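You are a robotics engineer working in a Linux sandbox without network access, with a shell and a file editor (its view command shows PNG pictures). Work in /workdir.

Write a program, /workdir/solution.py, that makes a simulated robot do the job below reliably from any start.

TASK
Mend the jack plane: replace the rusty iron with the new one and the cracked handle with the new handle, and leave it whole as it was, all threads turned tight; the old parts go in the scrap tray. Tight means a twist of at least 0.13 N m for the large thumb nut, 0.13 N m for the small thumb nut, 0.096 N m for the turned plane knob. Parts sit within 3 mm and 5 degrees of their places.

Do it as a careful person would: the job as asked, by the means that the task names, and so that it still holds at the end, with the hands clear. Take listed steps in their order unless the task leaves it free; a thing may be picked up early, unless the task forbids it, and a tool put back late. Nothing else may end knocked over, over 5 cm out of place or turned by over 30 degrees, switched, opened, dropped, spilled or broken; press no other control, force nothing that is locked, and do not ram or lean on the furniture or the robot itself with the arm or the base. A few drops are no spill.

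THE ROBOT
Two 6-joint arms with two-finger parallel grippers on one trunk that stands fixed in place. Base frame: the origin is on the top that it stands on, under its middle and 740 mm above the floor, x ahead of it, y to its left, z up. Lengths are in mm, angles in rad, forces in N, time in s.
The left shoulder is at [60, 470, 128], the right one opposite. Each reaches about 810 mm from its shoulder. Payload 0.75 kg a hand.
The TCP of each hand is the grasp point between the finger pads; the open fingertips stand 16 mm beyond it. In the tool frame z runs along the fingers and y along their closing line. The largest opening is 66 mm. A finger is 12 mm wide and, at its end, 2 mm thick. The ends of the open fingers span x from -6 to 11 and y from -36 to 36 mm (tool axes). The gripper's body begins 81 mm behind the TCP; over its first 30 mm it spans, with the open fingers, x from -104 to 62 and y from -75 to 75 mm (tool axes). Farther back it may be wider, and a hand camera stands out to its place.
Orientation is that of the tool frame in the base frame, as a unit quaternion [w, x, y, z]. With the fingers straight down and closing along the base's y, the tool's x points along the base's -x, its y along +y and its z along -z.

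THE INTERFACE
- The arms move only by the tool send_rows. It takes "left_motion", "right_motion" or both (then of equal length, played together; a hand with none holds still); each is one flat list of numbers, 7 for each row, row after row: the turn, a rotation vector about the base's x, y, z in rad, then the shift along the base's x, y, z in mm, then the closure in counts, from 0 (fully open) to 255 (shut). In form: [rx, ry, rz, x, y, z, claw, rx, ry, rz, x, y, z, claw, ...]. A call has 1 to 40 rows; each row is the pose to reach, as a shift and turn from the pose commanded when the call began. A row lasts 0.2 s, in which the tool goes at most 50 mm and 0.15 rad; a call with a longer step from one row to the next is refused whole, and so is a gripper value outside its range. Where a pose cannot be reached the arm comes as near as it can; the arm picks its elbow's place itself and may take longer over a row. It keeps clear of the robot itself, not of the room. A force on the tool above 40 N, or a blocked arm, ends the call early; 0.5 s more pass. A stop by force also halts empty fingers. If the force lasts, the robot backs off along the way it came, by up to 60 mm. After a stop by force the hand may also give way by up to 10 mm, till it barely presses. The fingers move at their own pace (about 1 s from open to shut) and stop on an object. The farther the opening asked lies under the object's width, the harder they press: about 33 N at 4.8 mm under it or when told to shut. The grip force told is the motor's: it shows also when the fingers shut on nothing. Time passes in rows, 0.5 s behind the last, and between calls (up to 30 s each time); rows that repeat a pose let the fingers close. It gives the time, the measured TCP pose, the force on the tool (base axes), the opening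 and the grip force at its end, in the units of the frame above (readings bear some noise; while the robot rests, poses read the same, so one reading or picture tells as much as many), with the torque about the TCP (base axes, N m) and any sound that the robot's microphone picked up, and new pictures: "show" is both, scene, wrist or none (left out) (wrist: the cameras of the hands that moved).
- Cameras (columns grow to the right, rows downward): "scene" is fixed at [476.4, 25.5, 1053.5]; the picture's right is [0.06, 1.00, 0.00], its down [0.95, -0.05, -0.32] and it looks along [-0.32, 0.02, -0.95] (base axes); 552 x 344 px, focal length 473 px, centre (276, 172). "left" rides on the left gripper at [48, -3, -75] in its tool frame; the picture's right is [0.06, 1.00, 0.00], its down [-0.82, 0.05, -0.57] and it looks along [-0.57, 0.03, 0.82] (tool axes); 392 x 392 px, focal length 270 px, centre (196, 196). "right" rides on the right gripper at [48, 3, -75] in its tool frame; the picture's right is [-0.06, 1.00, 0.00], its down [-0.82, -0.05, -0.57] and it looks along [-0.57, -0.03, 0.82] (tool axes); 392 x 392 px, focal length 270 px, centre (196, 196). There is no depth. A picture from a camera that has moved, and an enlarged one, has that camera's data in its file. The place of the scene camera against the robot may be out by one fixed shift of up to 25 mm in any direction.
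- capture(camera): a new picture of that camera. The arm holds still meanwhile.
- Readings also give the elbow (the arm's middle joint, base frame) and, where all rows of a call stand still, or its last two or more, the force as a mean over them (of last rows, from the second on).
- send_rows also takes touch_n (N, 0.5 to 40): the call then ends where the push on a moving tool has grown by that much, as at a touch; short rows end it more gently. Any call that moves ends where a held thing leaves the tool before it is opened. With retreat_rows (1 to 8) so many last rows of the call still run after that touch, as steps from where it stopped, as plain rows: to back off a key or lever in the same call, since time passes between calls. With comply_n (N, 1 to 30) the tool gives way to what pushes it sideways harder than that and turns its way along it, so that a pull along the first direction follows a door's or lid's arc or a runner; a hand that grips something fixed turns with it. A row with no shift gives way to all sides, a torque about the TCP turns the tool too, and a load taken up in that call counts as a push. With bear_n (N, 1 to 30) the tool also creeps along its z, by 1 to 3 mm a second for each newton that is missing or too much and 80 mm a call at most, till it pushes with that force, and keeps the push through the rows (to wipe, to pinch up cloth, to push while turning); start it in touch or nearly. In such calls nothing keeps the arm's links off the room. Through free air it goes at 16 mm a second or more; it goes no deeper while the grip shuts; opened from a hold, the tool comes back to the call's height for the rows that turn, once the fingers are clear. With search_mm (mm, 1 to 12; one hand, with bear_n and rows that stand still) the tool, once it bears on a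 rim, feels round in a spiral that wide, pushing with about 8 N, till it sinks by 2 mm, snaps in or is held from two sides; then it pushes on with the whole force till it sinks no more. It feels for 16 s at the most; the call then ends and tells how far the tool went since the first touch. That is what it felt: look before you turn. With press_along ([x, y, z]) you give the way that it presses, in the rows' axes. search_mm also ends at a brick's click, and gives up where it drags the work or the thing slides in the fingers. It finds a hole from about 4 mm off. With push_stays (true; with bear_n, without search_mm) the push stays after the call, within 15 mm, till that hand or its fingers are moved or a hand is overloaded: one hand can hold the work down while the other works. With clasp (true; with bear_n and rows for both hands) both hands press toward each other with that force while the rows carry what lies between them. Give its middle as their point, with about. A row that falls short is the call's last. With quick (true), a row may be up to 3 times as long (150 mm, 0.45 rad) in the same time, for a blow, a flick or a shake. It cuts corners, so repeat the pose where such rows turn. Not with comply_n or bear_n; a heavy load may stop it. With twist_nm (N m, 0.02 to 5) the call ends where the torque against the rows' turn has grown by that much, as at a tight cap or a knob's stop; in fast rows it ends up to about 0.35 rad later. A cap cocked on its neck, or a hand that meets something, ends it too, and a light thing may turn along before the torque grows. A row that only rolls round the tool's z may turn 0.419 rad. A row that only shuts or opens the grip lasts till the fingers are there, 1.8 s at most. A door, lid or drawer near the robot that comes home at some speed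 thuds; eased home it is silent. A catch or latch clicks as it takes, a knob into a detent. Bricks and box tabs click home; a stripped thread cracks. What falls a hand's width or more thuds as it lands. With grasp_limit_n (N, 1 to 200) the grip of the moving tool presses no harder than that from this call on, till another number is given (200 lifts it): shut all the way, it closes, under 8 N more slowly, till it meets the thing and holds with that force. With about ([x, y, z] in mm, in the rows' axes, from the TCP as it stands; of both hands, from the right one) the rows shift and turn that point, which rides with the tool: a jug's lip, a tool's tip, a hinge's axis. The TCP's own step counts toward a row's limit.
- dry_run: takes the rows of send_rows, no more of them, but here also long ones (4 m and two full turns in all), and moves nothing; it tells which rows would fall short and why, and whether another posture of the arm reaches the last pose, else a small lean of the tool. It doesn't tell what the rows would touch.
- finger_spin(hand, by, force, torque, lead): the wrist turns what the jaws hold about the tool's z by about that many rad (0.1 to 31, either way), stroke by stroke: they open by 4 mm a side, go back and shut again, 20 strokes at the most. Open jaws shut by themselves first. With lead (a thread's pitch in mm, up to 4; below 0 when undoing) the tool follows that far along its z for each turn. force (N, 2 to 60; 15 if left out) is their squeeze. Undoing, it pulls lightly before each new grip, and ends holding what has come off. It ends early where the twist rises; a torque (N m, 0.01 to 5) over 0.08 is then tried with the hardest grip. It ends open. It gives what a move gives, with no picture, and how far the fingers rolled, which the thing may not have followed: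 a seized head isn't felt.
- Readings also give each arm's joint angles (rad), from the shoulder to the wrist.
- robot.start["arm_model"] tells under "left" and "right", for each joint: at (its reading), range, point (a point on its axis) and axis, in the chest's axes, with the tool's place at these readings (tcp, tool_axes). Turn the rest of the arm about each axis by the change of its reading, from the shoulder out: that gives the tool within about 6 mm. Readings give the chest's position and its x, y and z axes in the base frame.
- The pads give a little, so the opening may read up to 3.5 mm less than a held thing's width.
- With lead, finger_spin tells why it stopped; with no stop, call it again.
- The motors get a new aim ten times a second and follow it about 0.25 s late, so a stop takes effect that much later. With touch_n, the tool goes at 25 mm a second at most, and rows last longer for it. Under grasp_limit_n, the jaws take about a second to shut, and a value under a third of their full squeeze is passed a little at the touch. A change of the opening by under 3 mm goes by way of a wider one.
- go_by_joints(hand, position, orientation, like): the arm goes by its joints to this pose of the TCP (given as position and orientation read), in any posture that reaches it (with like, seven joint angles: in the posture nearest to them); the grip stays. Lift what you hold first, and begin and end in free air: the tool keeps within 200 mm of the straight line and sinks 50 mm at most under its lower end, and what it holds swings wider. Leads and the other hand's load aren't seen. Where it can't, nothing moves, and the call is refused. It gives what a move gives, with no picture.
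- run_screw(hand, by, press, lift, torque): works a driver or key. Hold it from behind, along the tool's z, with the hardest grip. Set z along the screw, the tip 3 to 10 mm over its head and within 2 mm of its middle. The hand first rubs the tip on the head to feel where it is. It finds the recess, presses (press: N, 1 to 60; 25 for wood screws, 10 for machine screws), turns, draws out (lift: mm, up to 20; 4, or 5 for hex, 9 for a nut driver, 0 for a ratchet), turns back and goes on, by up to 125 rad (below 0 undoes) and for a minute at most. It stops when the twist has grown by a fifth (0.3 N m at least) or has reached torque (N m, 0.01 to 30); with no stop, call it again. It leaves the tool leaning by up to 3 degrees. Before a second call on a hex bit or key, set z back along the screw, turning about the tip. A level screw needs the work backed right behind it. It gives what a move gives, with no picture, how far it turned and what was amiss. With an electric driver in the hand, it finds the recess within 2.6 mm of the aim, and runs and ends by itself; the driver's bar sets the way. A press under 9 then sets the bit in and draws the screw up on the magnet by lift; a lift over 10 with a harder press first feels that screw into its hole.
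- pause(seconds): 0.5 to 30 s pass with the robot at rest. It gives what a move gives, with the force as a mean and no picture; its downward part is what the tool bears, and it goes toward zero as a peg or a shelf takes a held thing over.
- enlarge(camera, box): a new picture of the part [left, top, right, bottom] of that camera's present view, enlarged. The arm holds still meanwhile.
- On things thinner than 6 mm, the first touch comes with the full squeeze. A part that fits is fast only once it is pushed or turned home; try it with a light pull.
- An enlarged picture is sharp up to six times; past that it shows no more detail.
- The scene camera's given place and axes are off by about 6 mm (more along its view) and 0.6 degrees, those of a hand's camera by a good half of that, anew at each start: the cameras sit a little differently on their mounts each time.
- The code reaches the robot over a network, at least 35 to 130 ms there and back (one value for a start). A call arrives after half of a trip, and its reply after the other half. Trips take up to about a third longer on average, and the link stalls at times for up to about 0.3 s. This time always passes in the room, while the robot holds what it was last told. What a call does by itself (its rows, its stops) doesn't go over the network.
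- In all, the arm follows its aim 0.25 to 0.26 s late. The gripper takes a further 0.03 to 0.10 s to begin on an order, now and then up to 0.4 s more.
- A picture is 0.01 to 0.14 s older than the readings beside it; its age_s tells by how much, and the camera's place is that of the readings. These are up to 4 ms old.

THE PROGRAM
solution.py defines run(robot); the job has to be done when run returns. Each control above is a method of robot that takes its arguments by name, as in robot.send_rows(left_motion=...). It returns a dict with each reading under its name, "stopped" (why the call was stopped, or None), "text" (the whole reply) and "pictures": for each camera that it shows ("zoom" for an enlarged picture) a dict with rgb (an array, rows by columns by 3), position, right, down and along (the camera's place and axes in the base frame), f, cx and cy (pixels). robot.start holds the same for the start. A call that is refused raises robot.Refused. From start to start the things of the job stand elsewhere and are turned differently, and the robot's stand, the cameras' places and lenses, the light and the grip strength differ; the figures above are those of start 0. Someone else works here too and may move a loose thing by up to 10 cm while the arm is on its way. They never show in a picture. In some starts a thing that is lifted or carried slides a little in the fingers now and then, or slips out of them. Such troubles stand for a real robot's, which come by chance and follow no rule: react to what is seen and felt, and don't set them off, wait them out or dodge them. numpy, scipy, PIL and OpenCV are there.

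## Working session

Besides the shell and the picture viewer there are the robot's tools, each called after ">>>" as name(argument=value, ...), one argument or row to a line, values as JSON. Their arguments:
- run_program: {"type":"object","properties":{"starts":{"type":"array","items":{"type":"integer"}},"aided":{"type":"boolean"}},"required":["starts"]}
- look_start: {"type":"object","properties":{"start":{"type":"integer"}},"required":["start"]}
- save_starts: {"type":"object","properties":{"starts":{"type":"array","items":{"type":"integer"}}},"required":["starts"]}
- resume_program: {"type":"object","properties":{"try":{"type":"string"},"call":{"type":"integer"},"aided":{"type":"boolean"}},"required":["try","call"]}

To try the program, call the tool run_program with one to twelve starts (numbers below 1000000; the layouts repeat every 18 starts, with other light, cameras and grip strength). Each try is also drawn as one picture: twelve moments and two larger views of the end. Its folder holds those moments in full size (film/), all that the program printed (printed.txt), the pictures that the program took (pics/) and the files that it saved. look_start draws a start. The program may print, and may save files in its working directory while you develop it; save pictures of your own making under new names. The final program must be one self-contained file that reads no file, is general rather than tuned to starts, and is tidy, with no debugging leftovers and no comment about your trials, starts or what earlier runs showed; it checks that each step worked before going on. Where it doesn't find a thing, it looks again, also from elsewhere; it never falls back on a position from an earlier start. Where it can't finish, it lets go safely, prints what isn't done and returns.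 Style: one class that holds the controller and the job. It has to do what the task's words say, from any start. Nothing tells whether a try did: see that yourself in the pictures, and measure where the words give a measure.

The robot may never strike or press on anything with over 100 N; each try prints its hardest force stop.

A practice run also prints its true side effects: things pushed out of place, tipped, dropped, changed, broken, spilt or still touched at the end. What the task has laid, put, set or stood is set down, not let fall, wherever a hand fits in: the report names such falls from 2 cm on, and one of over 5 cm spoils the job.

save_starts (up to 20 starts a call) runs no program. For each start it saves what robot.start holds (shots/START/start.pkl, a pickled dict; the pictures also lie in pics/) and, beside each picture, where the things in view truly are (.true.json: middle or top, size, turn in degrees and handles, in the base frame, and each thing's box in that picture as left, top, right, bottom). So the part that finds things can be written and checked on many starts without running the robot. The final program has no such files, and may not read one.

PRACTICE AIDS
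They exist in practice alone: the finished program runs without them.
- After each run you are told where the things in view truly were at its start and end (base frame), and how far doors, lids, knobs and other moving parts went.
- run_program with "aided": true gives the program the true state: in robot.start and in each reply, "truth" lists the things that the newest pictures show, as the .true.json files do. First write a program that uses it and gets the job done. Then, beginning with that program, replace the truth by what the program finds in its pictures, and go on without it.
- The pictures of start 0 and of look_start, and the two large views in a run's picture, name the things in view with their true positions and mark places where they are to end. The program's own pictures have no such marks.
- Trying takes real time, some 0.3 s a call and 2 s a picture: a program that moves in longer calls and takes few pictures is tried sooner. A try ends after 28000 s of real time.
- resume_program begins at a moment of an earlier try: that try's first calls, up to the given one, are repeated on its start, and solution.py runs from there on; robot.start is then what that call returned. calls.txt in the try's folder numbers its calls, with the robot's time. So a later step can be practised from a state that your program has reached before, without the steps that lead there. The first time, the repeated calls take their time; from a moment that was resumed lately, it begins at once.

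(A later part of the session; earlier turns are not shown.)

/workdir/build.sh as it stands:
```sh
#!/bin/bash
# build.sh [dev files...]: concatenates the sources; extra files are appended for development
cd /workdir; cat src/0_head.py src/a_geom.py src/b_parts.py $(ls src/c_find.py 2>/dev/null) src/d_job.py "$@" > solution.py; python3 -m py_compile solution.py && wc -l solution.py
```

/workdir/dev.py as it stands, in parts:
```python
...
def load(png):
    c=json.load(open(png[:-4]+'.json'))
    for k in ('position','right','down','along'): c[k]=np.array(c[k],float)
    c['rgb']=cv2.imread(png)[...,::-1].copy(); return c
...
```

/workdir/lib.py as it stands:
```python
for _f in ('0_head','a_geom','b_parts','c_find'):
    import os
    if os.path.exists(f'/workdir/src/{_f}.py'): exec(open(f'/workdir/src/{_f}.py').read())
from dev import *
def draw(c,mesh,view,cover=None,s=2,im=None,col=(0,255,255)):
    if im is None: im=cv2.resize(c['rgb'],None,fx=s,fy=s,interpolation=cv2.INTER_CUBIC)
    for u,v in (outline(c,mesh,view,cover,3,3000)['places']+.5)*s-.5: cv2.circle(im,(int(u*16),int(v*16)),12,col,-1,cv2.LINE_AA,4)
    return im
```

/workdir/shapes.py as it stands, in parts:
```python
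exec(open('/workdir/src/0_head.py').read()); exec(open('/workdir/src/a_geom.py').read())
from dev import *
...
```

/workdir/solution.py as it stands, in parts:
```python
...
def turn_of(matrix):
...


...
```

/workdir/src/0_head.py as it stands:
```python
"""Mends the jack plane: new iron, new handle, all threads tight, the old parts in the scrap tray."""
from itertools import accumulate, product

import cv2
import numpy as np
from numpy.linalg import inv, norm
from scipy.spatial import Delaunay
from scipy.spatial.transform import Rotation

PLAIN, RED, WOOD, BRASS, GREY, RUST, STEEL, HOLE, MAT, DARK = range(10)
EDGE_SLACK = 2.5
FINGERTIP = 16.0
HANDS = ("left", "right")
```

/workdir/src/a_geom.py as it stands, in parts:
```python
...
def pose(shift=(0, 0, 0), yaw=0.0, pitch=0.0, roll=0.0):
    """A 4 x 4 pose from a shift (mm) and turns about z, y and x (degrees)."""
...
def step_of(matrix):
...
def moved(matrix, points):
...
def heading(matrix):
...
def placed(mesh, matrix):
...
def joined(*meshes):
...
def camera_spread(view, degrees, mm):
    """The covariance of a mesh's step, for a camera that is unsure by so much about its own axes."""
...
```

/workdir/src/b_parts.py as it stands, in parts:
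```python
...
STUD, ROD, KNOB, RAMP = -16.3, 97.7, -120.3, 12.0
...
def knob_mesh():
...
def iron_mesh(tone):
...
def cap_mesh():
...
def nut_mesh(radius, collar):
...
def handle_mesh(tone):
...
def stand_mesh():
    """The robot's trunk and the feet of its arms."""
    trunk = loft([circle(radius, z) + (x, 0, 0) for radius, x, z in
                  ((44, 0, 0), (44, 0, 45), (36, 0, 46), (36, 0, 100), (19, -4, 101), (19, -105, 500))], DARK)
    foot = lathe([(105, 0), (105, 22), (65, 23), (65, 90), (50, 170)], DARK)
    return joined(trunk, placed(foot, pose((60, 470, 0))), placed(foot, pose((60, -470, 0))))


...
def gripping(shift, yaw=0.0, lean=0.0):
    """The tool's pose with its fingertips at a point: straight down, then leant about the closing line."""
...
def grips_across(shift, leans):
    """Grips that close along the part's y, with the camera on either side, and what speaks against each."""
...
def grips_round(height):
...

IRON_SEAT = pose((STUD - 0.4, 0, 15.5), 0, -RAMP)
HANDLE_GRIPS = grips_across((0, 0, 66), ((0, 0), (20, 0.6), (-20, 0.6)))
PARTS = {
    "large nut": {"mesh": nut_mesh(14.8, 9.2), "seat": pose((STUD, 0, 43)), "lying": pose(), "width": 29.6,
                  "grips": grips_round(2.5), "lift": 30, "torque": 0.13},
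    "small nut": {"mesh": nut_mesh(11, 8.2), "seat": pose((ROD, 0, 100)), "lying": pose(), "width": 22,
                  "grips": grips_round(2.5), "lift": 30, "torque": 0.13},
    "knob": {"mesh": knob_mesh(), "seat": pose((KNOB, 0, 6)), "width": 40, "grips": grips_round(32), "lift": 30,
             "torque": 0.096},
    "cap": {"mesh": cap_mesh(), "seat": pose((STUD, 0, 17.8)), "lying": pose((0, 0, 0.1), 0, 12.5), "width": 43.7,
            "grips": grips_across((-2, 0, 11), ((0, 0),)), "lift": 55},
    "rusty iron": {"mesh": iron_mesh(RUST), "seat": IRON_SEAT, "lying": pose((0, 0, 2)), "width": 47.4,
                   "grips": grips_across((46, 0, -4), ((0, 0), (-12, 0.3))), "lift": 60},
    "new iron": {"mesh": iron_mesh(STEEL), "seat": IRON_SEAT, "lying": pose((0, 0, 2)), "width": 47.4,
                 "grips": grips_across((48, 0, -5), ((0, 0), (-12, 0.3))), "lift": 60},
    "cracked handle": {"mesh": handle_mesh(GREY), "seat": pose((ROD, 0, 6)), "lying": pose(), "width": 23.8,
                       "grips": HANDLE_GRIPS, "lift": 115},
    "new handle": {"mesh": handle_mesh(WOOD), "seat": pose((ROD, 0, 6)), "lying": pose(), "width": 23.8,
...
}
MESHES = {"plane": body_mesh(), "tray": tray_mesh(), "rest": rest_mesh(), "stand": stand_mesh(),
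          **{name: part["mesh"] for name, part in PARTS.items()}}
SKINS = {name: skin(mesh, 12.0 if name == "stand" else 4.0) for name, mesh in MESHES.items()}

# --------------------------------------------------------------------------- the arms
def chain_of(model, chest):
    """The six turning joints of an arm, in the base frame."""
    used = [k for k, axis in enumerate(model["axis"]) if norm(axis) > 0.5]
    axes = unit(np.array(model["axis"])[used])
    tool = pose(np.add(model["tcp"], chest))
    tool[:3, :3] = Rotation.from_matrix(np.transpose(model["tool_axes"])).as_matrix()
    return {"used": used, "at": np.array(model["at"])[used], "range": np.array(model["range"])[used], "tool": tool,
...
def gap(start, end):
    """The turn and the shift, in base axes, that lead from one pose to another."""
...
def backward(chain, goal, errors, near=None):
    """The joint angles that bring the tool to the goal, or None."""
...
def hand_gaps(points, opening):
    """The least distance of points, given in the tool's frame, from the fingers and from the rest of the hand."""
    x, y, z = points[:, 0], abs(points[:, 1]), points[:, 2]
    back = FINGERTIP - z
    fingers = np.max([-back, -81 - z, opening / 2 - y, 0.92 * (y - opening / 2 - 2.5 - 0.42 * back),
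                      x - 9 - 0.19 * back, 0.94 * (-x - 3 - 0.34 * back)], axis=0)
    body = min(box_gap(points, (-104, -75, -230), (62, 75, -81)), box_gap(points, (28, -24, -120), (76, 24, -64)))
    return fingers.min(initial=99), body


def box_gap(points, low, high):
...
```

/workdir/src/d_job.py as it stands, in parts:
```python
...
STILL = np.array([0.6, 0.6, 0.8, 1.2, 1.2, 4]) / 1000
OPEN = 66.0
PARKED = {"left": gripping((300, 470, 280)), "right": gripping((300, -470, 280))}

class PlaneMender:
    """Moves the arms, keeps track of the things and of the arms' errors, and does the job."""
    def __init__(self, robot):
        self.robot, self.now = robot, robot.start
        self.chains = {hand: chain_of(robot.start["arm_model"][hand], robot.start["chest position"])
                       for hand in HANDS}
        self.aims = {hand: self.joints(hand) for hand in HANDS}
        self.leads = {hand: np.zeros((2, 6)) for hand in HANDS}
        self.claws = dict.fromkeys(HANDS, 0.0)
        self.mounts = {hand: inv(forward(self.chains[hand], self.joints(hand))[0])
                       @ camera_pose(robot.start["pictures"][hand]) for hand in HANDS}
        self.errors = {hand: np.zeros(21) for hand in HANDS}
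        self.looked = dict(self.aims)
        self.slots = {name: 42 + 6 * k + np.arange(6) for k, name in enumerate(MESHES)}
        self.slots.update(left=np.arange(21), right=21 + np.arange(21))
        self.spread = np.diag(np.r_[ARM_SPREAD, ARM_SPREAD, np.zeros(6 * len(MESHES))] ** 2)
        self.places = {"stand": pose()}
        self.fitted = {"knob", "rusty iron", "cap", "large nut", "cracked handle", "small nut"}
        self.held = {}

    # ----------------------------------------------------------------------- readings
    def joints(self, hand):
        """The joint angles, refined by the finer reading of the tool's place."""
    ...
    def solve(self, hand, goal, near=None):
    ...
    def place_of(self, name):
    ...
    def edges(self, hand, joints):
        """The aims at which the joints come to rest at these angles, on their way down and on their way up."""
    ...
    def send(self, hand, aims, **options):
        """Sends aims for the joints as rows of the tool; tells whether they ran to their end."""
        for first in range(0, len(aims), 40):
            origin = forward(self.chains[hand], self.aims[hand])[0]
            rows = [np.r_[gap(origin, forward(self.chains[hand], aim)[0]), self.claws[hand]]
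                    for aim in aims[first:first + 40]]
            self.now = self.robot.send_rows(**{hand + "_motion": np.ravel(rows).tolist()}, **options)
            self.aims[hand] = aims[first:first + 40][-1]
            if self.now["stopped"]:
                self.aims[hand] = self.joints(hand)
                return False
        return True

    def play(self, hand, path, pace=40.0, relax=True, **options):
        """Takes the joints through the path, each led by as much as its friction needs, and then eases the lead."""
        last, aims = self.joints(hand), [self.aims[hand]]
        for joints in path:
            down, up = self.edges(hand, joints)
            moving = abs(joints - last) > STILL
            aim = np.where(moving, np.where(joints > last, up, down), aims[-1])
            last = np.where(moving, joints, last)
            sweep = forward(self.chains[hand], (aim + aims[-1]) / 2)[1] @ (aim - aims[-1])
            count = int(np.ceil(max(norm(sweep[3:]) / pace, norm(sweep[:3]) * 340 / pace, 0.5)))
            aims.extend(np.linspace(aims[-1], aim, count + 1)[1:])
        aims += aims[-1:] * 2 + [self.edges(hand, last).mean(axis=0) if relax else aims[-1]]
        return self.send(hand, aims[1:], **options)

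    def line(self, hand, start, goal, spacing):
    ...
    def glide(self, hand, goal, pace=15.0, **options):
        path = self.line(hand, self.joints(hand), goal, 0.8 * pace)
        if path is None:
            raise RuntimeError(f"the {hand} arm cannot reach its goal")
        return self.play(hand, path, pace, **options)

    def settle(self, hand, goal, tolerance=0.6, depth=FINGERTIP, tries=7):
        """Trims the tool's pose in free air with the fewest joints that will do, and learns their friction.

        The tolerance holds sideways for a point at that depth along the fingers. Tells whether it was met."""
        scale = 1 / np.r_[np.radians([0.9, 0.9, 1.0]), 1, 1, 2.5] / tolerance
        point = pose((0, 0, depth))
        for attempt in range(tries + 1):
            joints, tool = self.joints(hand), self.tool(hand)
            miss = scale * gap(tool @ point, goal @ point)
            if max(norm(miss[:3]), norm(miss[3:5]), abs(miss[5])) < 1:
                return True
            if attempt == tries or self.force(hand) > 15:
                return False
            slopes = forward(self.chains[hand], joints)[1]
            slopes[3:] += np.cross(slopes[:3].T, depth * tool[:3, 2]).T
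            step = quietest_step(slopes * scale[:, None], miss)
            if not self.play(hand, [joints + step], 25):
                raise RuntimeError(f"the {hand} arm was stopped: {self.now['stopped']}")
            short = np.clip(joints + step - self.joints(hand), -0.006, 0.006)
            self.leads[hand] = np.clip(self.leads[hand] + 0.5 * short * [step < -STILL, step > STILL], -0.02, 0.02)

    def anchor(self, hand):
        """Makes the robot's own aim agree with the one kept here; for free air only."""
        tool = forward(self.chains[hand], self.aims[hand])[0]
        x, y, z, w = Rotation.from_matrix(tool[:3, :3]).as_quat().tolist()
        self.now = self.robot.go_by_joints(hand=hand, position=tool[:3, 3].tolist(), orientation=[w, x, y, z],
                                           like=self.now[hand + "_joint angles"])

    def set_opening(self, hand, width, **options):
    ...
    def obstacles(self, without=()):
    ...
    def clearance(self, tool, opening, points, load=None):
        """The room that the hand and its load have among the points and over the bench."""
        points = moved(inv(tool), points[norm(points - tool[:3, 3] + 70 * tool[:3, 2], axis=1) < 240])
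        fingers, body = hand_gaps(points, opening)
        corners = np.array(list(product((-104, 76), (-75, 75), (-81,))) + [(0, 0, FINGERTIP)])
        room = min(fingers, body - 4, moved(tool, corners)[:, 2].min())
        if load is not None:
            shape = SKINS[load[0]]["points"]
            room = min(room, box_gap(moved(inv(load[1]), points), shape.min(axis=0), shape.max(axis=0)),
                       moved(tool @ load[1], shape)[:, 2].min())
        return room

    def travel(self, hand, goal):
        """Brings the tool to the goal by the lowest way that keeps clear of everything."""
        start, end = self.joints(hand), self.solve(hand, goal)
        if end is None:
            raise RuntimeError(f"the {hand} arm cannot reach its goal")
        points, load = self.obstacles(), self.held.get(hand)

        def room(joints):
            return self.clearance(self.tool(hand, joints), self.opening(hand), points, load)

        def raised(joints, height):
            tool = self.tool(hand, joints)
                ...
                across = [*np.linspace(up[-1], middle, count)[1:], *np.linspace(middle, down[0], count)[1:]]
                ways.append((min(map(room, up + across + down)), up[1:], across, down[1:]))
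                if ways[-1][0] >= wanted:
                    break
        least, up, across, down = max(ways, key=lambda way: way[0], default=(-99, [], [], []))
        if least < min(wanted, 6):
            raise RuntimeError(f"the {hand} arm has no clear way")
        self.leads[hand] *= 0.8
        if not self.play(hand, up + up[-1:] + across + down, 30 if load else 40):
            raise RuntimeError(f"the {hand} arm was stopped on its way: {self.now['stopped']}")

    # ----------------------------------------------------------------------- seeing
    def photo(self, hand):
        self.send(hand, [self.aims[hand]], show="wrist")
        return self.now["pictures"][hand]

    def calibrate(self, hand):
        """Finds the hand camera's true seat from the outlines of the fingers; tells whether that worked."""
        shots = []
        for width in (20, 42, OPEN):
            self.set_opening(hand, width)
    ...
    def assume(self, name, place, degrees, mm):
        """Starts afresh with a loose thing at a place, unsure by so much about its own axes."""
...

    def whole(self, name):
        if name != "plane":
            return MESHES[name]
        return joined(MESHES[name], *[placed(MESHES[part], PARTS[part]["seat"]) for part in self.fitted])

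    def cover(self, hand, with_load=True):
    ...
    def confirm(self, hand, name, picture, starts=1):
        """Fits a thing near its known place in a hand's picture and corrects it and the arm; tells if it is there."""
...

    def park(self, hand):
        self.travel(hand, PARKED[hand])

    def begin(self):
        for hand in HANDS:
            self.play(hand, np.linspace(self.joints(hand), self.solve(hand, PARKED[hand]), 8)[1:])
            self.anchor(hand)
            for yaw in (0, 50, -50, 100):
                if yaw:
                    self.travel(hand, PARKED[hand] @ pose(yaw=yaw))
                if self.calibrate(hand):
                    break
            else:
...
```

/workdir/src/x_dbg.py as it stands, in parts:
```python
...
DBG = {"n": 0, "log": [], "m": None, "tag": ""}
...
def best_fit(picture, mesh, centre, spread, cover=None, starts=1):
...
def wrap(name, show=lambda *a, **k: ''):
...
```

```bash
cd /workdir && python3 - <<'E'
import re
p='src/b_parts.py'; s=open(p).read()
s=s.replace('''((44, 0, 0), (44, 0, 45), (36, 0, 46), (36, 0, 100), (19, -4, 101), (19, -105, 500))], DARK)''','''((46, 0, 0), (46, 0, 45), (40, 0, 46), (40, 0, 100), (26, -4, 101), (26, -105, 500))], DARK)''')
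s=s.replace('''    """The robot's trunk and the feet of its arms."""''','''    """The robot's trunk, with the margin that its controller keeps, and the feet of its arms."""''')
s=s.replace('''    body = min(box_gap(points, (-104, -75, -230), (62, 75, -81)), box_gap(points, (28, -24, -120), (76, 24, -64)))
    return fingers.min(initial=99), body
''','''    return fingers.min(initial=99), min(box_gap(points, low, high) for low, high in HAND_BOXES)
''')
s=s.replace('''# --------------------------------------------------------------------------- the arms
''','''# --------------------------------------------------------------------------- the arms
HAND_BOXES = (((-28, -76, -118), (28, 76, -81)), ((-104, -27, -160), (0, 27, -93)), ((0, -16, -105), (63, 16, -69)),
              ((-45, -45, -250), (45, 45, -100)))
HAND_CORNERS = np.array([corner for box in HAND_BOXES for corner in product(*zip(*box))] + [(0, 0, FINGERTIP)])


''')
old=s[s.index('IRON_SEAT ='):s.index('MESHES = {')]
new='''IRON_SEAT = pose((STUD - 0.4, 0, 15.5), 0, -RAMP)
NUT = {"lying": pose(), "grips": grips_round(2.5), "torque": 0.2}
IRON = {"seat": IRON_SEAT, "lying": pose((0, 0, 2)), "width": 47.4, "entry": 40.5}
HANDLE = {"seat": pose((ROD, 0, 6)), "lying": pose(), "width": 23.8, "entry": 102,
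          "grips": grips_across((0, 0, 66), ((0, 0), (20, 0.6), (-20, 0.6)))}
PARTS = {
    "large nut": {**NUT, "mesh": nut_mesh(14.8, 9.2), "seat": pose((STUD, 0, 43)), "width": 29.6, "entry": 10},
    "small nut": {**NUT, "mesh": nut_mesh(11, 8.2), "seat": pose((ROD, 0, 100)), "width": 22, "entry": 8},
    "knob": {"mesh": knob_mesh(), "seat": pose((KNOB, 0, 6)), "width": 40, "grips": grips_round(32), "torque": 0.16},
    "cap": {"mesh": cap_mesh(), "seat": pose((STUD, 0, 17.8)), "lying": pose((0, 0, 0.1), 0, 12.5), "width": 43.7,
            "entry": 36.5, "grips": grips_across((-2, 0, 11), ((0, 0),))},
    "rusty iron": {**IRON, "mesh": iron_mesh(RUST), "grips": grips_across((44, 0, -7), ((0, 0), (-12, 0.3)))},
    "new iron": {**IRON, "mesh": iron_mesh(STEEL), "grips": grips_across((48, 0, -7), ((0, 0), (-12, 0.3)))},
    "cracked handle": {**HANDLE, "mesh": handle_mesh(GREY)},
    "new handle": {**HANDLE, "mesh": handle_mesh(WOOD)},
}
'''
s=s.replace(old,new); open(p,'w').write(s)

p='src/d_job.py'; s=open(p).read()
s=s[:s.index('    def park(self')]
s=s.replace('''        corners = np.array(list(product((-104, 76), (-75, 75), (-81,))) + [(0, 0, FINGERTIP)])
        room = min(fingers, body - 4, moved(tool, corners)[:, 2].min())''','''        room = min(fingers, body - 4, moved(tool, HAND_CORNERS)[:, 2].min())''')
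s=s.replace('''    def settle(self, hand, goal, tolerance=0.6, depth=FINGERTIP, tries=7):''','''    def settle(self, hand, goal, tolerance=0.6, point=(0, 0, FINGERTIP), tries=7):''')
s=s.replace('''The tolerance holds sideways for a point at that depth along the fingers. Tells''','''The tolerance holds sideways for that point of the tool's frame. Tells''')
s=s.replace('''        point = pose((0, 0, depth))
''','')
s=s.replace('gap(tool @ point, goal @ point)','gap(tool @ pose(point), goal @ pose(point))')
s=s.replace('np.cross(slopes[:3].T, depth * tool[:3, 2]).T','np.cross(slopes[:3].T, tool[:3, :3] @ point).T')
s=s.replace('''            if not self.play(hand, [joints + step], 25):
                raise RuntimeError(f"the {hand} arm was stopped: {self.now['stopped']}")
''','''            self.play(hand, [joints + step], 25)
''')
s=s.replace('''        if not self.play(hand, up + up[-1:] + across + down, 30 if load else 40):
            raise RuntimeError(f"the {hand} arm was stopped on its way: {self.now['stopped']}")
''','''        self.play(hand, up + up[-1:] + across + down, 30 if load else 40)
''')
s=s.replace('''        """Sends aims for the joints as rows of the tool; tells whether they ran to their end."""''','''        """Sends aims for the joints as rows of the tool; tells whether they ran on without the twist asked for."""''')
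s=s.replace('''            if self.now["stopped"]:
                self.aims[hand] = self.joints(hand)
                return False
        return True
''','''            if self.now["stopped"]:
                self.aims[hand], self.adrift[hand] = self.joints(hand), True
                if "twist_nm" in options and "torque grew" in self.now["stopped"]:
                    return False
                raise RuntimeError(f"the {hand} arm {self.now['stopped']}")
        return True
''')
s=s.replace('''        return self.send(hand, aims[1:], **options)
''','''        self.send(hand, aims[1:], **options)
''')
s=s.replace('''        return self.play(hand, path, pace, **options)
''','''        self.play(hand, path, pace, **options)
''')
s=s.replace('''        """Makes the robot's own aim agree with the one kept here; for free air only."""
        tool = forward''','''        """Makes the robot's own aim, which a stop leaves unknown, agree with the one kept here."""
        self.aims[hand], self.adrift[hand] = self.edges(hand, self.joints(hand)).mean(axis=0), False
        tool = forward''')
s=s.replace('''        self.held = {}
''','''        self.held = {}
        self.adrift = dict.fromkeys(HANDS, True)
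        self.busy = None
''')
s=s.replace('''        start, end = self.joints(hand), self.solve(hand, goal)
        if end is None:''','''        if self.busy not in (None, hand):
            self.park(self.busy)
        self.busy = hand
        start, end = self.joints(hand), self.solve(hand, goal)
        if end is None:''')
s=s.replace('''    # ----------------------------------------------------------------------- seeing
''','''    def park(self, hand):
        self.travel(hand, PARKED[hand])
        self.busy = None

    def roll(self, hand, angle, rate=0.36, **options):
        """Turns only the last joint to that angle; tells whether it got there without the twist asked for."""
        turn = np.r_[0, 0, 0, 0, 0, angle - self.aims[hand][5]]
        aims = list(np.linspace(self.aims[hand], self.aims[hand] + turn, 2 + int(abs(turn[5]) / rate))[1:])
        return self.send(hand, aims + aims[-1:] * 2, **options)

    # ----------------------------------------------------------------------- seeing
''')
open(p,'w').write(s)
E
cat > src/e_work.py <<'E'
    def look(self, hand, name):
        """Takes a picture, checks the hand's load in it and corrects the place of a thing that may have been nudged."""
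        picture = self.photo(hand)
        if hand in self.held:
            self.inspect(hand, picture)
        self.spread[self.slots[name], self.slots[name]] += NUDGE ** 2
        if not self.confirm(hand, name, picture) and not self.confirm(hand, name, picture, 15):
            raise RuntimeError(f"the {name} is not where it was")
        return picture

    def inspect(self, hand, picture):
        """Measures how the load sits in the fingers."""
        name, grip = self.held[hand]
        if abs(self.opening(hand) - PARTS[name]["width"] + 1.5) > 3.5:
            raise RuntimeError(f"the {name} has left the fingers")
        mount = self.mounts[hand]
        for starts, slack in ((1, 1), (20, 4)):
            spread = camera_spread(grip, slack * np.array([0.7, 2, 0.7]), slack * np.array([1.2, 0.3, 1.2]))
            view, share, _ = best_fit(picture, MESHES[name], inv(mount) @ grip, spread, self.cover(hand, False), starts)
            if share > 0.7:
                break
        if share < 0.5:
            raise RuntimeError(f"the {name} is not seen in the fingers")
        self.held[hand] = name, mount @ view

    def gauge(self, hand, name, picture):
        """How far a part on the plane is from its seat: a turn (degrees) and a shift (mm) in its own frame."""
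        plane = inv(self.tool(hand) @ self.mounts[hand]) @ self.places["plane"]
        seat = plane @ PARTS[name]["seat"]
        cover = joined(self.cover(hand), placed(self.whole("plane", name), plane))
        spread = np.diag(np.r_[np.radians([2, 2, 2]), 1, 1, 3] ** 2)
        view, share, _ = best_fit(picture, MESHES[name], seat, spread, cover, 6)
        return step_of(inv(seat) @ view) * np.r_[[180 / np.pi] * 3, 1, 1, 1], share

    # ----------------------------------------------------------------------- planning
    def strain(self, hand, tool, opening, points, lift):
        """What speaks against working with the tool at this pose and so far over it; infinite where it cannot."""
        joints = self.solve(hand, tool)
        if joints is None or self.solve(hand, pose((0, 0, lift)) @ tool, joints) is None:
            return np.inf
        room = min(self.clearance(way, opening, points) for way in
                   (tool, tool @ pose((0, 0, -35)), tool @ pose((0, 0, -70)), pose((0, 0, lift)) @ tool))
        reach = norm(tool[:2, 3] - 200 * tool[:2, 2] - self.chains[hand]["points"][1, :2])
        return np.inf if room < 0.5 else (2 / room + max(reach - 400, 220 - reach, 0) / 150
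                                          + 3 * max(abs(joints[5]) - 2.7, 0) + 0.3 * (hand != self.busy))

    def plan(self, name, targets):
        """The hand, grip and target that serve best to move a part, or None; early targets are preferred."""
        part, points = PARTS[name], self.obstacles([name])
        opening, lift = part["width"] + GAPE, part["entry"] + 25
        takes = [(0, hand, inv(grip)) for hand, (held, grip) in self.held.items() if held == name] or [
            (cost + self.strain(hand, self.place_of(name) @ grip, opening, points, lift if name in self.fitted else 70),
             hand, grip) for hand in HANDS for grip, cost in part["grips"]]
        takes = sorted((take for take in takes if take[0] < np.inf), key=lambda take: take[0])[:6]
        best = (np.inf, None)
        for rank, (target, lift) in enumerate(targets):
            for cost, hand, grip in takes:
                if cost + 0.02 * rank < best[0]:
                    cost += 0.02 * rank + self.strain(hand, target @ grip, opening, points, lift)
                    best = min(best, (cost, (hand, grip, target)), key=lambda choice: choice[0])
        return best[1]

    def spots(self, name, near):
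        """Places on the bare bench with room round them for a part, the nearest first."""
        taken = cKDTree(self.obstacles([name])[:, :2])
        radius = norm(SKINS[name]["points"][:, :2], axis=1).max()
        cells = self.bench(radius + 15)
        room = taken.query(cells)[0] - radius
        order = np.argsort(norm(cells - near[:2], axis=1) + 6 * np.maximum(60 - room, 0))
        return [(pose((*cells[k], 0), yaw) @ PARTS[name]["lying"], 60) for k in order[room[order] > 20][:24:3]
                for yaw in range(0, 360, 45)]

    def tray_spots(self, name):
        """Places on the tray's floor for a part, those with the most room first."""
        tray, shape = self.places["tray"], SKINS[name]["points"][::7]
        points = self.obstacles([name])
        taken = cKDTree(points[moved(inv(tray), points)[:, 2] > 5][:, :2])
        wanted = 30 if "iron" in name else 0
        targets = [tray @ pose((x, y, 4), yaw) @ PARTS[name]["lying"] for x in (-40, -15, 0, 15, 40)
                   for y in (-65, -45, 0, 45, 65) for yaw in (0, 90, 180, 270)]
        rooms = np.array([taken.query(moved(target, shape)[:, :2])[0].min() for target in targets])
        aside = np.array([abs((inv(tray) @ target)[1, 3]) for target in targets])
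        order = np.argsort(-np.minimum(rooms, 30) - np.minimum(aside, wanted))
        return [(targets[k], 70) for k in order[rooms[order] > 12][:24]]

    def swing(self, hand, name):
        """The widest range of the last joint in which the hand can work a nut or the knob, and the tool's heading."""
        place, points = self.places["plane"] @ PARTS[name]["seat"], self.obstacles([name])
        tool = place @ PARTS[name]["grips"][0][0]
        joints = next((joints for yaw in (0, 180) if (joints := self.solve(hand, tool @ pose(yaw=yaw))) is not None),
                      None)
        if joints is None or self.solve(hand, pose((0, 0, 45)) @ self.tool(hand, joints), joints) is None:
            return 0.0, 0.0
        angles, best, first = np.linspace(-2.9, 2.9, 30), (0.0, 0.0), None
        for angle in angles:
            tool = self.tool(hand, np.r_[joints[:5], angle])
            clear = self.clearance(tool, PARTS[name]["width"] + GAPE, points[points[:, 2] > place[2, 3]]) > 2
            first = (angle if first is None else first) if clear else None
            if clear and angle - first > best[1] - best[0]:
                best = first, angle
        return best

    # ----------------------------------------------------------------------- handling
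    def approach(self, hand, name, grip):
        """Brings the open fingers round a part, looking all the way; grip gives the tool's pose on the part."""
        thing = "plane" if name in self.fitted else name
        self.set_opening(hand, PARTS[name]["width"] + GAPE, grasp_limit_n=200)
        self.travel(hand, self.place_of(name) @ grip @ pose((0, 0, -70)))
        self.look(hand, thing)
        self.glide(hand, self.place_of(name) @ grip @ pose((0, 0, -35)))
        self.settle(hand, self.place_of(name) @ grip @ pose((0, 0, -35)), 2)
        self.look(hand, thing)
        self.glide(hand, self.place_of(name) @ grip, 10)
        self.look(hand, thing)
        self.settle(hand, self.place_of(name) @ grip)

    def close(self, hand, name, force=200):
        self.set_opening(hand, 0, grasp_limit_n=force)
        if abs(self.opening(hand) - PARTS[name]["width"] + 1.5) > 3:
            raise RuntimeError(f"the fingers missed the {name}")

    def take(self, hand, name, place):
        """Notes that the hand holds the part, which lay at that place."""
        self.held[hand] = name, inv(self.tool(hand)) @ place
        self.fitted.discard(name)
        self.places.pop(name, None)

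    def rise(self, hand, height):
        self.glide(hand, pose((0, 0, height)) @ self.tool(hand), 10)

    def pick(self, hand, name, grip):
        self.approach(hand, name, grip)
        lift = PARTS[name]["entry"] + 20 if name in self.fitted else 45
        self.close(hand, name)
        self.take(hand, name, self.place_of(name))
        self.rise(hand, lift)
        self.inspect(hand, self.photo(hand))

    def let_go(self, hand):
        """Opens the fingers and draws them back."""
        name = self.held.pop(hand)[0]
        self.set_opening(hand, PARTS[name]["width"] + GAPE)
        self.glide(hand, self.tool(hand) @ pose((0, 0, -45)), 12)

    def put(self, hand, target):
        """Sets the load down on the bench or in the tray."""
        name = self.held[hand][0]
        self.travel(hand, pose((0, 0, 45)) @ target @ inv(self.held[hand][1]))
        self.inspect(hand, self.photo(hand))
        for height in (12, 4):
            self.glide(hand, pose((0, 0, height)) @ target @ inv(self.held[hand][1]), 10)
        self.settle(hand, pose((0, 0, 4)) @ target @ inv(self.held[hand][1]), 1.5)
        self.glide(hand, pose((0, 0, -2.5)) @ target @ inv(self.held[hand][1]), 4)
        place = self.place_of(name)
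        self.assume(name, pose((*place[:2, 3] - target[:2, 3], 0)) @ target, (0.2, 0.2, 3), (2, 2, 0.3))
        self.let_go(hand)
        self.look(hand, name)

    def move(self, name, targets):
        """Takes a part to one of the targets; tells whether there was a way to."""
        choice = self.plan(name, targets)
        if choice is None:
            return False
        hand, grip, target = choice
        if hand not in self.held:
            self.pick(hand, name, grip)
        self.put(hand, target)
        return True

    def over_seat(self, hand, name, height, aside=(0, 0)):
        """The tool's pose that holds the load so high over its seat; a nut keeps the turn that it has."""
        seat, grip = self.places["plane"] @ pose((*aside, height)) @ PARTS[name]["seat"], self.held[hand][1]
        if "torque" not in PARTS[name]:
            return seat @ inv(grip)
        return seat @ gripping((0, 0, -FINGERTIP), heading(inv(seat) @ self.tool(hand)) + 180) @ pose(-grip[:3, 3])

    def height(self, name):
        """How far a part is over its seat."""
        return (inv(self.places["plane"]) @ self.place_of(name))[2, 3] - PARTS[name]["seat"][2, 3]

    def thread(self, hand, name, depth):
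        """Feeds the load's hole so far over the end of its bolt."""
        entry = PARTS[name]["entry"]
        for attempt in range(8):
            aside = min(attempt // 2, 2) * 0.5 * np.array([np.cos(2.4 * attempt), np.sin(2.4 * attempt)])
            self.glide(hand, self.over_seat(hand, name, entry + 5), 8)
            self.look(hand, "plane")
            point = self.held[hand][1][:3, 3]
            self.settle(hand, self.over_seat(hand, name, entry + 3, aside), 0.45, point, 10)
            self.glide(hand, self.over_seat(hand, name, entry - depth - 2, aside), 3)
            self.look(hand, "plane")
            if self.height(name) < entry - depth / 2:
                return
        raise RuntimeError(f"the {name} does not go over its bolt")

    # ----------------------------------------------------------------------- threads
    def wrist_for(self, name):
        """The hand that works a thread best, and the range of its last joint there."""
        place = self.places["plane"] @ PARTS[name]["seat"]
        swings = {hand: self.swing(hand, name) for hand in self.held or HANDS}
        hand = max(swings, key=lambda hand: min(np.ptp(swings[hand]), 4)
                   - norm(place[:2, 3] - self.chains[hand]["points"][1, :2]) / 60)
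        if np.ptp(swings[hand]) < 1:
            raise RuntimeError(f"there is no room to turn the {name}")
        return hand, *swings[hand]

    def round_grip(self, hand, name, angle, height=0.0):
        """The tool's pose on a seated nut or knob, so high over the usual grip, with the last joint at that angle."""
        seat, grip = self.places["plane"] @ PARTS[name]["seat"], pose((0, 0, height)) @ PARTS[name]["grips"][0][0]
        for yaw in (0, 180):
            joints = self.solve(hand, seat @ grip @ pose(yaw=yaw))
            if joints is not None:
                return grip @ pose(yaw=yaw + np.degrees(joints[5] - angle) * SPIN)
        raise RuntimeError(f"the {hand} arm cannot reach the {name}")

    def regrip(self, hand, name, angle, force=200):
        """Opens, turns the wrist back to that angle, centres the fingers anew and shuts them."""
        self.set_opening(hand, PARTS[name]["width"] + GAPE)
        if self.adrift[hand]:
            self.anchor(hand)
        self.roll(hand, angle)
        self.look(hand, "plane")
        grip = self.round_grip(hand, name, self.joints(hand)[5], max(self.turns[name], 0) * PITCH)
        self.settle(hand, self.place_of(name) @ grip, 0.7)
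        self.close(hand, name, force)

    def tug(self, hand):
        """Pulls lightly upward; tells whether the fingers came along."""
        tool, aim = self.tool(hand), self.aims[hand]
        self.glide(hand, pose((0, 0, 7)) @ tool, 8, relax=False)
        if self.tool(hand)[2, 3] - tool[2, 3] > 4:
            return True
        self.send(hand, [aim] * 2)
        return False

    def unscrew(self, name):
        hand, low, high = self.wrist_for(name)
        self.approach(hand, name, self.round_grip(hand, name, low, self.turns[name] * PITCH))
        self.close(hand, name)
        while self.turns[name] < 2 * TURNS:
            self.roll(hand, high)
            self.turns[name] += (high - low) / (2 * np.pi)
            place = pose((0, 0, min(self.turns[name], TURNS) * PITCH)) @ self.place_of(name)
            grip = inv(self.tool(hand)) @ place
            if self.turns[name] > TURNS - 0.5 and self.tug(hand):
                self.take(hand, name, self.tool(hand) @ grip)
                self.rise(hand, 20)
                self.look(hand, "plane")
                return
            self.regrip(hand, name, low)
        raise RuntimeError(f"the {name} does not come off")

    def start_nut(self, name):
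        """Sets a nut on its bolt and turns it till the thread has it."""
        hand = self.wrist_for(name)[0]
        if not self.held:
            hand, grip, _ = self.plan(name, [(self.places["plane"] @ PARTS[name]["seat"] @ pose(yaw=yaw), 40)
                                             for yaw in range(0, 360, 45)])
            self.pick(hand, name, grip)
        hand, low, high = self.wrist_for(name)
        entry = PARTS[name]["entry"]
        self.travel(hand, self.places["plane"] @ PARTS[name]["seat"] @ self.round_grip(hand, name, low, entry + 25))
        for angle in ((low + high) / 2, high):
            self.look(hand, "plane")
            self.roll(hand, angle)
        self.look(hand, "plane")
        for _ in range(4):
            self.thread(hand, name, entry - TURNS * PITCH)
            self.glide(hand, self.over_seat(hand, name, TURNS * PITCH - 4), 4, relax=False)
            self.roll(hand, low, 0.3)
            self.send(hand, [self.edges(hand, self.joints(hand)).mean(axis=0)] * 2)
            if not self.tug(hand):
                self.held.pop(hand)
                self.fitted.add(name)
                self.turns[name] = TURNS - (high - low) / (2 * np.pi)
                return hand, low, high
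            self.rise(hand, 6)
            self.roll(hand, high)
        raise RuntimeError(f"the thread does not take the {name}")

    def screw_on(self, name):
        if name in self.fitted:
            hand, low, high = self.wrist_for(name)
            self.approach(hand, name, self.round_grip(hand, name, high, max(self.turns[name], 0) * PITCH))
        else:
            hand, low, high = self.start_nut(name)
        while self.turns[name] > -3:
            self.regrip(hand, name, high, 16)
            home = not self.roll(hand, low, 0.3 if self.turns[name] > 1.5 else 0.15, twist_nm=0.09)
            self.turns[name] -= (high - self.joints(hand)[5]) / (2 * np.pi)
            if home:
                return self.tighten(hand, name, low, high)
        raise RuntimeError(f"the {name} does not run home")

    def tighten(self, hand, name, low, high):
        for torque in PARTS[name]["torque"] * np.array([1, 0.85, 0.72]):
            self.regrip(hand, name, min(high, (low + high) / 2 + 0.3))
            if not self.roll(hand, self.aims[hand][5] - 0.55, 0.015, twist_nm=torque):
                break
        else:
            raise RuntimeError(f"the {name} does not get tight")
        self.set_opening(hand, PARTS[name]["width"] + GAPE)
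        self.anchor(hand)
        self.rise(hand, 35)
        print(name, self.gauge(hand, name, self.look(hand, "plane")))

    def check_knob(self, name):
        hand, low, high = self.wrist_for(name)
        self.approach(hand, name, self.round_grip(hand, name, min(high, (low + high) / 2 + 0.3)))
        self.tighten(hand, name, low, high)

    # ----------------------------------------------------------------------- the steps
    def set_aside(self, name):
        if not self.move(name, self.spots(name, self.place_of(name)[:3, 3])):
            raise RuntimeError(f"there is no place for the {name}")

    def scrap(self, name):
        if self.move(name, self.tray_spots(name)):
            return
        between = (self.places["tray"][:3, 3] + self.place_of(name)[:3, 3]) / 2
        if not (self.move(name, self.spots(name, between)) and self.move(name, self.tray_spots(name))):
            raise RuntimeError(f"there is no way to bring the {name} to the tray")

    def fit(self, name):
        """Puts an iron, the cap or a handle over its bolt and down on its seat."""
        entry = PARTS[name]["entry"]
        hand, grip, _ = self.plan(name, [(self.places["plane"] @ PARTS[name]["seat"], entry + 25)])
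        if hand not in self.held:
            self.pick(hand, name, grip)
        self.travel(hand, self.over_seat(hand, name, entry + 20, (0, 0)))
        self.look(hand, "plane")
        self.thread(hand, name, 7)
        for height in [*np.arange(entry - 25, 20, -25), 14, 6]:
            self.glide(hand, self.over_seat(hand, name, height), 6)
            self.look(hand, "plane")
            self.settle(hand, self.over_seat(hand, name, height), 0.7, self.held[hand][1][:3, 3], 3)
        self.glide(hand, self.over_seat(hand, name, -2), 3)
        self.look(hand, "plane")
        print("height", self.height(name))
        self.fitted.add(name)
        self.let_go(hand)
        print(name, self.gauge(hand, name, self.look(hand, "plane")))

    def begin(self):
        for hand in HANDS:
            self.play(hand, np.linspace(self.joints(hand), self.solve(hand, PARKED[hand]), 8)[1:])
            self.anchor(hand)
            for yaw in (0, 50, -50, 100):
                if yaw:
                    self.travel(hand, PARKED[hand] @ pose(yaw=yaw))
                if self.calibrate(hand):
                    break
            else:
                raise RuntimeError(f"the {hand} camera does not make out the fingers")


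def run(robot):
    PlaneMender(robot).mend()
E
python3 - <<'E'
p='/workdir/src/d_job.py'; s=open(p).read()
s=s.replace('''OPEN = 66.0
''','''NUDGE = np.array([0, 0, 0.004, 0.7, 0.7, 0])
OPEN, GAPE = 66.0, 13.0
TURNS, PITCH = 6.0, 1.0
SPIN = 1
''')
s=s.replace('''        self.busy = None

    # ----------------------------------------------------------------------- readings''','''        self.busy = None
        self.turns = {"large nut": 0.0, "small nut": 0.0, "knob": 0.0}

    # ----------------------------------------------------------------------- readings''')
s=s.replace('''    def whole(self, name):
        if name != "plane":
            return MESHES[name]
        return joined(MESHES[name], *[placed(MESHES[part], PARTS[part]["seat"]) for part in self.fitted])
''','''    def whole(self, name, without=None):
        """A thing's mesh with the parts that are fitted to it."""
        parts = sorted(self.fitted - {without}) if name == "plane" else []
        return joined(MESHES[name], *[placed(MESHES[part], pose((0, 0, PITCH * max(self.turns.get(part, 0), 0)))
                                             @ PARTS[part]["seat"]) for part in parts])
''')
open(p,'w').write(s)
p='/workdir/src/0_head.py'; s=open(p).read()
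s=s.replace('import Delaunay','import Delaunay, cKDTree'); open(p,'w').write(s)
p='/workdir/build.sh'; s=open(p).read()
s=s.replace('src/d_job.py "$@"','src/d_job.py src/e_work.py "$@"'); open(p,'w').write(s)
E
cat > t_a.py <<'E'
from lib import *
s=pickle.load(open('shots/0/start.pkl','rb')); ch=chain_of(s['arm_model']['left'],s['chest position'])
j=backward(ch,gripping((200,50,50),0),np.zeros(21)); j2=backward(ch,gripping((200,50,50),0)@pose(yaw=20),np.zeros(21)); print(j,j2)
E
python3 t_a.py
```

```text
[1.25 0.38 1.59 0.   1.17 1.25] [1.25 0.38 1.59 0.   1.17 0.9 ]
```

```bash
cd /workdir && sed -i 's/ \* SPIN)/)/' src/e_work.py && sed -i '/^SPIN = 1/d' src/d_job.py && python3 - <<'E'
p='/workdir/src/e_work.py'; s=open(p).read()
s=s.replace('''    # ----------------------------------------------------------------------- handling
''','''    def viewpoints(self, hand, point, height):
        """Poses of the tool, so high over the bench, from which its camera sees the point; the easiest first."""
        points, poses = self.obstacles(), []
        for yaw, back in product(range(0, 360, 30), (0.25, 0.5, 0.8)):
            tool = pose((*point[:2], 0), yaw) @ gripping((-back * height, 0, height))
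            joints = self.solve(hand, tool)
            if joints is not None and self.clearance(tool, OPEN, points, self.held.get(hand)) > 30:
                poses.append((4 * back + abs(joints - self.joints(hand)).max() / 3 + self.strain(hand, tool, OPEN, points, 0), tool))
        return [tool for _, tool in sorted(poses, key=lambda pair: pair[0])]

    def nearest_hand(self, point):
        return min(HANDS, key=lambda hand: norm(point[:2] - self.chains[hand]["points"][1, :2]))

    def study(self, hand, name, heights):
        """Looks at a thing from these heights, each time from another side."""
        used = []
        self.set_opening(hand, OPEN)
        for height in heights:
            tools = self.viewpoints(hand, self.places[name][:3, 3], height)
            tools.sort(key=lambda tool: any(norm(turn_of(inv(tool) @ other)) < 1 for other in used))
            if tools:
                used.append(tools[0])
                self.travel(hand, tools[0])
                if not self.confirm(hand, name, self.photo(hand), 20 if len(used) == 1 else 4):
                    raise RuntimeError(f"the {name} is not where it was")

    # ----------------------------------------------------------------------- handling
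''')
open(p,'w').write(s)
E
cat > src/x_exp6.py <<'E'
TN = {'plane': 'jack plane', 'tray': 'scrap tray', 'new iron': 'new iron', 'new handle': 'new handle', 'cap': 'lever cap', 'large nut': 'large thumb nut', 'small nut': 'small thumb nut', 'rusty iron': 'rusty iron', 'cracked handle': 'cracked handle', 'knob': 'turned plane knob'}
def bench(self, margin):
    return np.array([(x, y) for x in range(-20 + int(margin), 325 - int(margin), 15) for y in range(-330, 330, 15)], float)
PlaneMender.bench = bench
def survey(self, _=None):
    m = self; tr = {t['name']: t for t in m.robot.start['truth']}; rng = np.random.default_rng(1)
    for n, z in (('plane', 0), ('tray', 0), ('new iron', 14), ('new handle', 0)):
        t = tr[TN[n]]; m.assume(n, pose((*(t['centre'][:2] + rng.normal(0, 3, 2)), z), t['yaw'] + rng.normal(0, 1)), (0.1, 0.1, 2), (5, 5, 0.2))
    m.assume('rest', m.places['new iron'], 0.1, 0.1)
    m.begin()
    h = m.nearest_hand(m.places['tray'][:3, 3]); o = HANDS[h == 'left']
    m.study(o, 'plane', (200, 170, 150)); m.study(o, 'new handle', (170,)); m.study(o, 'new iron', (150,))
    m.study(h, 'plane', (200, 170, 150)); m.study(h, 'tray', (200, 170))
PlaneMender.survey = survey
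STEPS = [('survey', None), ('unscrew', 'large nut'), ('set_aside', 'large nut'), ('set_aside', 'cap'), ('scrap', 'rusty iron'), ('fit', 'new iron'), ('fit', 'cap'), ('screw_on', 'large nut'),
         ('unscrew', 'small nut'), ('set_aside', 'small nut'), ('scrap', 'cracked handle'), ('fit', 'new handle'), ('screw_on', 'small nut'), ('check_knob', 'knob')]
def tru(m):
    return ' | '.join(f"{t['name'][:9]} {t['centre']} {t['yaw']} {t['tilt']}".replace('.0', '') for t in m.now.get('truth', []) if 'centre' in t and (t['name'] == 'jack plane' or t['name'] == TN.get(DBG.get('part'))))
wrap('look', lambda m, r, hand, *a: tru(m) + (f" grip {np.degrees(turn_of(inv(DBG['g0']) @ m.held[hand][1]))} {m.held[hand][1][:3, 3]} h {m.height(m.held[hand][0]):.1f}" if hand in m.held else ''))
wrap('inspect', lambda m, r, hand, *a: None)
wrap('take', lambda m, r, hand, *a: DBG.update(g0=m.held[hand][1]) or str(m.held[hand][1][:3, 3]))
wrap('tug', lambda m, r, hand: f"{r} F {m.now[hand + '_contact_force']}")
wrap('close', lambda m, r, hand, *a: f"w {m.opening(hand)} G {m.now[hand + '_grasp_force']}")
wrap('roll', lambda m, r, hand, *a, **k: f"{r} j5 {m.joints(hand)[5]:.3f} lag {m.aims[hand][5] - m.joints(hand)[5]:.3f} Tz {m.now[hand + '_torque'][2]} F {m.now[hand + '_contact_force']} turns {m.turns.get(DBG.get('part'), 0):.2f}")
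wrap('anchor', lambda m, r, hand: f"{m.tool(hand)[:3, 3]} F {m.now[hand + '_contact_force']}")
wrap('wrist_for', lambda m, r, *a: str(r))
def exp(m, robot):
    first = 0
    if 'STATE' in globals():
        import base64; first, m.robot.n, d, g = pickle.loads(base64.b64decode(STATE)); m.__dict__.update(d); DBG['g0'] = g
    for k, (step, name) in list(enumerate(STEPS))[first:globals().get('LAST', 99)]:
        d = {a: b for a, b in m.__dict__.items() if a not in ('robot', 'now')}
        pickle.dump((k, m.robot.n, d, DBG.get('g0')), open(f'state{k}.pkl', 'wb'))
        print(f'==== {k} {step} {name} call {m.robot.n} t {m.now["time"]} real {time.strftime("%X")}'); DBG['part'] = name
        getattr(m, step)(name)
    if m.busy: m.park(m.busy)
E
cat > mkresume.py <<'E'
import sys,pickle,base64
b=open(f'runs/{sys.argv[1]}/state{sys.argv[2]}.pkl','rb').read()
open('src/x_state.py','w').write(f'STATE = {base64.b64encode(b)!r}\n'+(f'LAST = {sys.argv[3]}\n' if len(sys.argv)>3 else ''))
print('call',pickle.loads(b)[1])
E
sed -i "s/for k in ('position','right','down','along')/for k in ('position','right','down','along')/" dev.py; sed -i "s/^    finish(m); print('\\\\n' \* 2000)/    finish(m); print('.\\\\n' * 1 + ' ' * 3000 + '.')/" src/x_dbg.py; tail -5 src/x_dbg.py; ./build.sh src/x_dbg.py src/x_exp6.py; python3 -m pyflakes solution.py 2>&1 | head
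```

```text
def run(robot):
    m = PlaneMender(Spy(robot))
    try: exp(m, robot)
    except Exception: print(traceback.format_exc())
    finish(m); print('.\n' * 1 + ' ' * 3000 + '.')
1248 solution.py
python3.13: No module named pyflakes
```

>>> run_program(
  starts=[10,2,14],
  aided=true,
)

```text
start 10: the program ran to its end; ended at 229 s after 102 calls; force stops 0; side effects: none; picture: runs/018_start10/film.png
truly, at the start (base frame, mm): jack plane middle [169.0, 76.0, 54.0], turned 87.0 degrees; new iron middle [267.0, 362.0, 14.0], turned 101.0 degrees; lever cap middle [168.0, 53.0, 26.0], turned 87.0 degrees; new handle middle [48.0, 234.0, 47.0], turned 34.0 degrees; turned plane knob middle [164.0, -44.0, 32.0], turned 87.0 degrees; large thumb nut middle [168.0, 60.0, 50.0], turned 87.0 degrees; small thumb nut middle [174.0, 174.0, 107.0], turned 87.0 degrees; rusty iron middle [168.0, 59.0, 16.0], turned 87.0 degrees; cracked handle middle [174.0, 174.0, 53.0], turned 87.0 degrees; scrap top [160.0, -230.0, 4.0], turned 90.0 degrees; iron rest middle [237.0, 356.0, 6.0], turned 101.0 degrees; scrap tray middle [160.0, -230.0, 14.0], turned 90.0 degrees
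truly, at the end (base frame, mm): jack plane middle [168.0, 78.0, 54.0], turned 87.0 degrees; new iron middle [267.0, 362.0, 14.0], turned 101.0 degrees; lever cap middle [167.0, 56.0, 26.0], turned 87.0 degrees; new handle middle [48.0, 234.0, 47.0], turned 34.0 degrees; turned plane knob middle [162.0, -42.0, 32.0], turned 87.0 degrees; large thumb nut middle [68.0, 102.0, 7.0], turned 162.0 degrees; small thumb nut middle [173.0, 176.0, 107.0], turned 87.0 degrees; rusty iron middle [167.0, 61.0, 16.0], turned 87.0 degrees; cracked handle middle [173.0, 176.0, 53.0], turned 87.0 degrees; scrap top [160.0, -230.0, 4.0], turned 90.0 degrees; plane leaflet middle [-227.0, 171.0, 133.0], turned 93.0 degrees; iron rest middle [237.0, 356.0, 6.0], turned 101.0 degrees; scrap tray middle [160.0, -230.0, 14.0], turned 90.0 degrees
                                                                                                                                                                                                                                                                                                                                                                                                                                                                                                                                                                                                                                                                                                                                                                                                                                                                                                                                                                                                                                                                                                                                                                                                                                                                                                                                                                                                                                                                                                                                                                                                                        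                                                                                                                                                                                                                                                                                                                                                                                                                                                                                                                                                                                                                                                                                                                                                                                                                                                                                                                                                                          .

start 2: the program ran to its end; ended at 262 s after 123 calls; force stops 0; side effects: none; picture: runs/018_start2/film.png
truly, at the start (base frame, mm): jack plane middle [161.0, 28.0, 54.0], turned 111.0 degrees; new iron middle [262.0, 318.0, 14.0], turned 107.0 degrees; lever cap middle [170.0, 7.0, 26.0], turned 111.0 degrees; new handle middle [33.0, 146.0, 47.0], turned -96.0 degrees; turned plane knob middle [205.0, -84.0, 32.0], turned 111.0 degrees; large thumb nut middle [167.0, 13.0, 50.0], turned 111.0 degrees; small thumb nut middle [125.0, 119.0, 107.0], turned 111.0 degrees; rusty iron middle [167.0, 13.0, 16.0], turned 111.0 degrees; cracked handle middle [125.0, 119.0, 53.0], turned 111.0 degrees; scrap top [160.0, -230.0, 4.0], turned 90.0 degrees; iron rest middle [233.0, 309.0, 6.0], turned 107.0 degrees;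 scrap tray middle [160.0, -230.0, 14.0], turned 90.0 degrees
truly, at the end (base frame, mm): jack plane middle [161.0, 31.0, 54.0], turned 111.0 degrees; new iron middle [262.0, 318.0, 14.0], turned 107.0 degrees; lever cap middle [236.0, 161.0, 9.0], turned -1.0 degrees; new handle middle [33.0, 146.0, 47.0], turned -96.0 degrees; turned plane knob middle [205.0, -81.0, 32.0], turned 111.0 degrees; large thumb nut middle [264.0, 55.0, 7.0], turned 150.0 degrees; small thumb nut middle [125.0, 122.0, 107.0], turned 111.0 degrees; rusty iron middle [167.0, 15.0, 16.0], turned 111.0 degrees; cracked handle middle [125.0, 122.0, 53.0], turned 111.0 degrees; scrap top [160.0, -230.0, 4.0], turned 90.0 degrees; iron rest middle [233.0, 309.0, 6.0], turned 107.0 degrees; scrap tray middle [160.0, -230.0, 14.0], turned 90.0 degrees
                                                                                                                                                                                                                                                                                                                                                                                                                                                                                                                                                                                                                                                                                                                                                                                                                                                                                                                                                                                                                                                                                                                                                                                                                                                                                                                                                                                                                                                                                                                                                                                                                      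                                                                                                                                                                                                                                                                                                                                                                                                                                                                                                                                                                                                                                                                                                                                                                                                                                                                                                                                                                            .

start 14: the program ran to its end; ended at 270 s after 126 calls; force stops 0; side effects: none; picture: runs/018_start14/film.png
truly, at the start (base frame, mm): jack plane middle [109.0, 36.0, 54.0], turned 99.0 degrees; new iron middle [103.0, 286.0, 14.0], turned 112.0 degrees; lever cap middle [113.0, 14.0, 26.0], turned 99.0 degrees; new handle middle [240.0, 95.0, 47.0], turned 114.0 degrees; turned plane knob middle [128.0, -82.0, 32.0], turned 99.0 degrees; large thumb nut middle [112.0, 20.0, 50.0], turned 99.0 degrees; small thumb nut middle [94.0, 133.0, 107.0], turned 99.0 degrees; rusty iron middle [112.0, 20.0, 16.0], turned 99.0 degrees; cracked handle middle [94.0, 133.0, 53.0], turned 99.0 degrees; scrap top [160.0, -230.0, 4.0], turned 90.0 degrees; scrap tray middle [160.0, -230.0, 14.0], turned 90.0 degrees; iron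 rest middle [76.0, 274.0, 6.0], turned 112.0 degrees
truly, at the end (base frame, mm): jack plane middle [110.0, 35.0, 54.0], turned 99.0 degrees; new iron middle [103.0, 286.0, 14.0], turned 112.0 degrees; lever cap middle [251.0, 241.0, 9.0], turned 0.0 degrees; new handle middle [240.0, 95.0, 47.0], turned 114.0 degrees; turned plane knob middle [129.0, -84.0, 32.0], turned 99.0 degrees; large thumb nut middle [221.0, -14.0, 7.0], turned 14.0 degrees; small thumb nut middle [95.0, 131.0, 107.0], turned 99.0 degrees; rusty iron middle [113.0, 18.0, 16.0], turned 99.0 degrees; cracked handle middle [95.0, 131.0, 53.0], turned 99.0 degrees; scrap top [160.0, -230.0, 4.0], turned 90.0 degrees; iron rest middle [76.0, 274.0, 6.0], turned 112.0 degrees; scrap tray middle [160.0, -230.0, 14.0], turned 90.0 degrees
                                                                                                                                                                                                                                                                                                                                                                                                                                                                                                                                                                                                                                                                                                                                                                                                                                                                                                                                                                                                                                                                                                                                                                                                                                                                                                                                                                                                                                                                                                                                                                                                                                       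                                                                                                                                                                                                                                                                                                                                                                                                                                                                                                                                                                                                                                                                                                                                                                                                                                                                                                                                                           .
```

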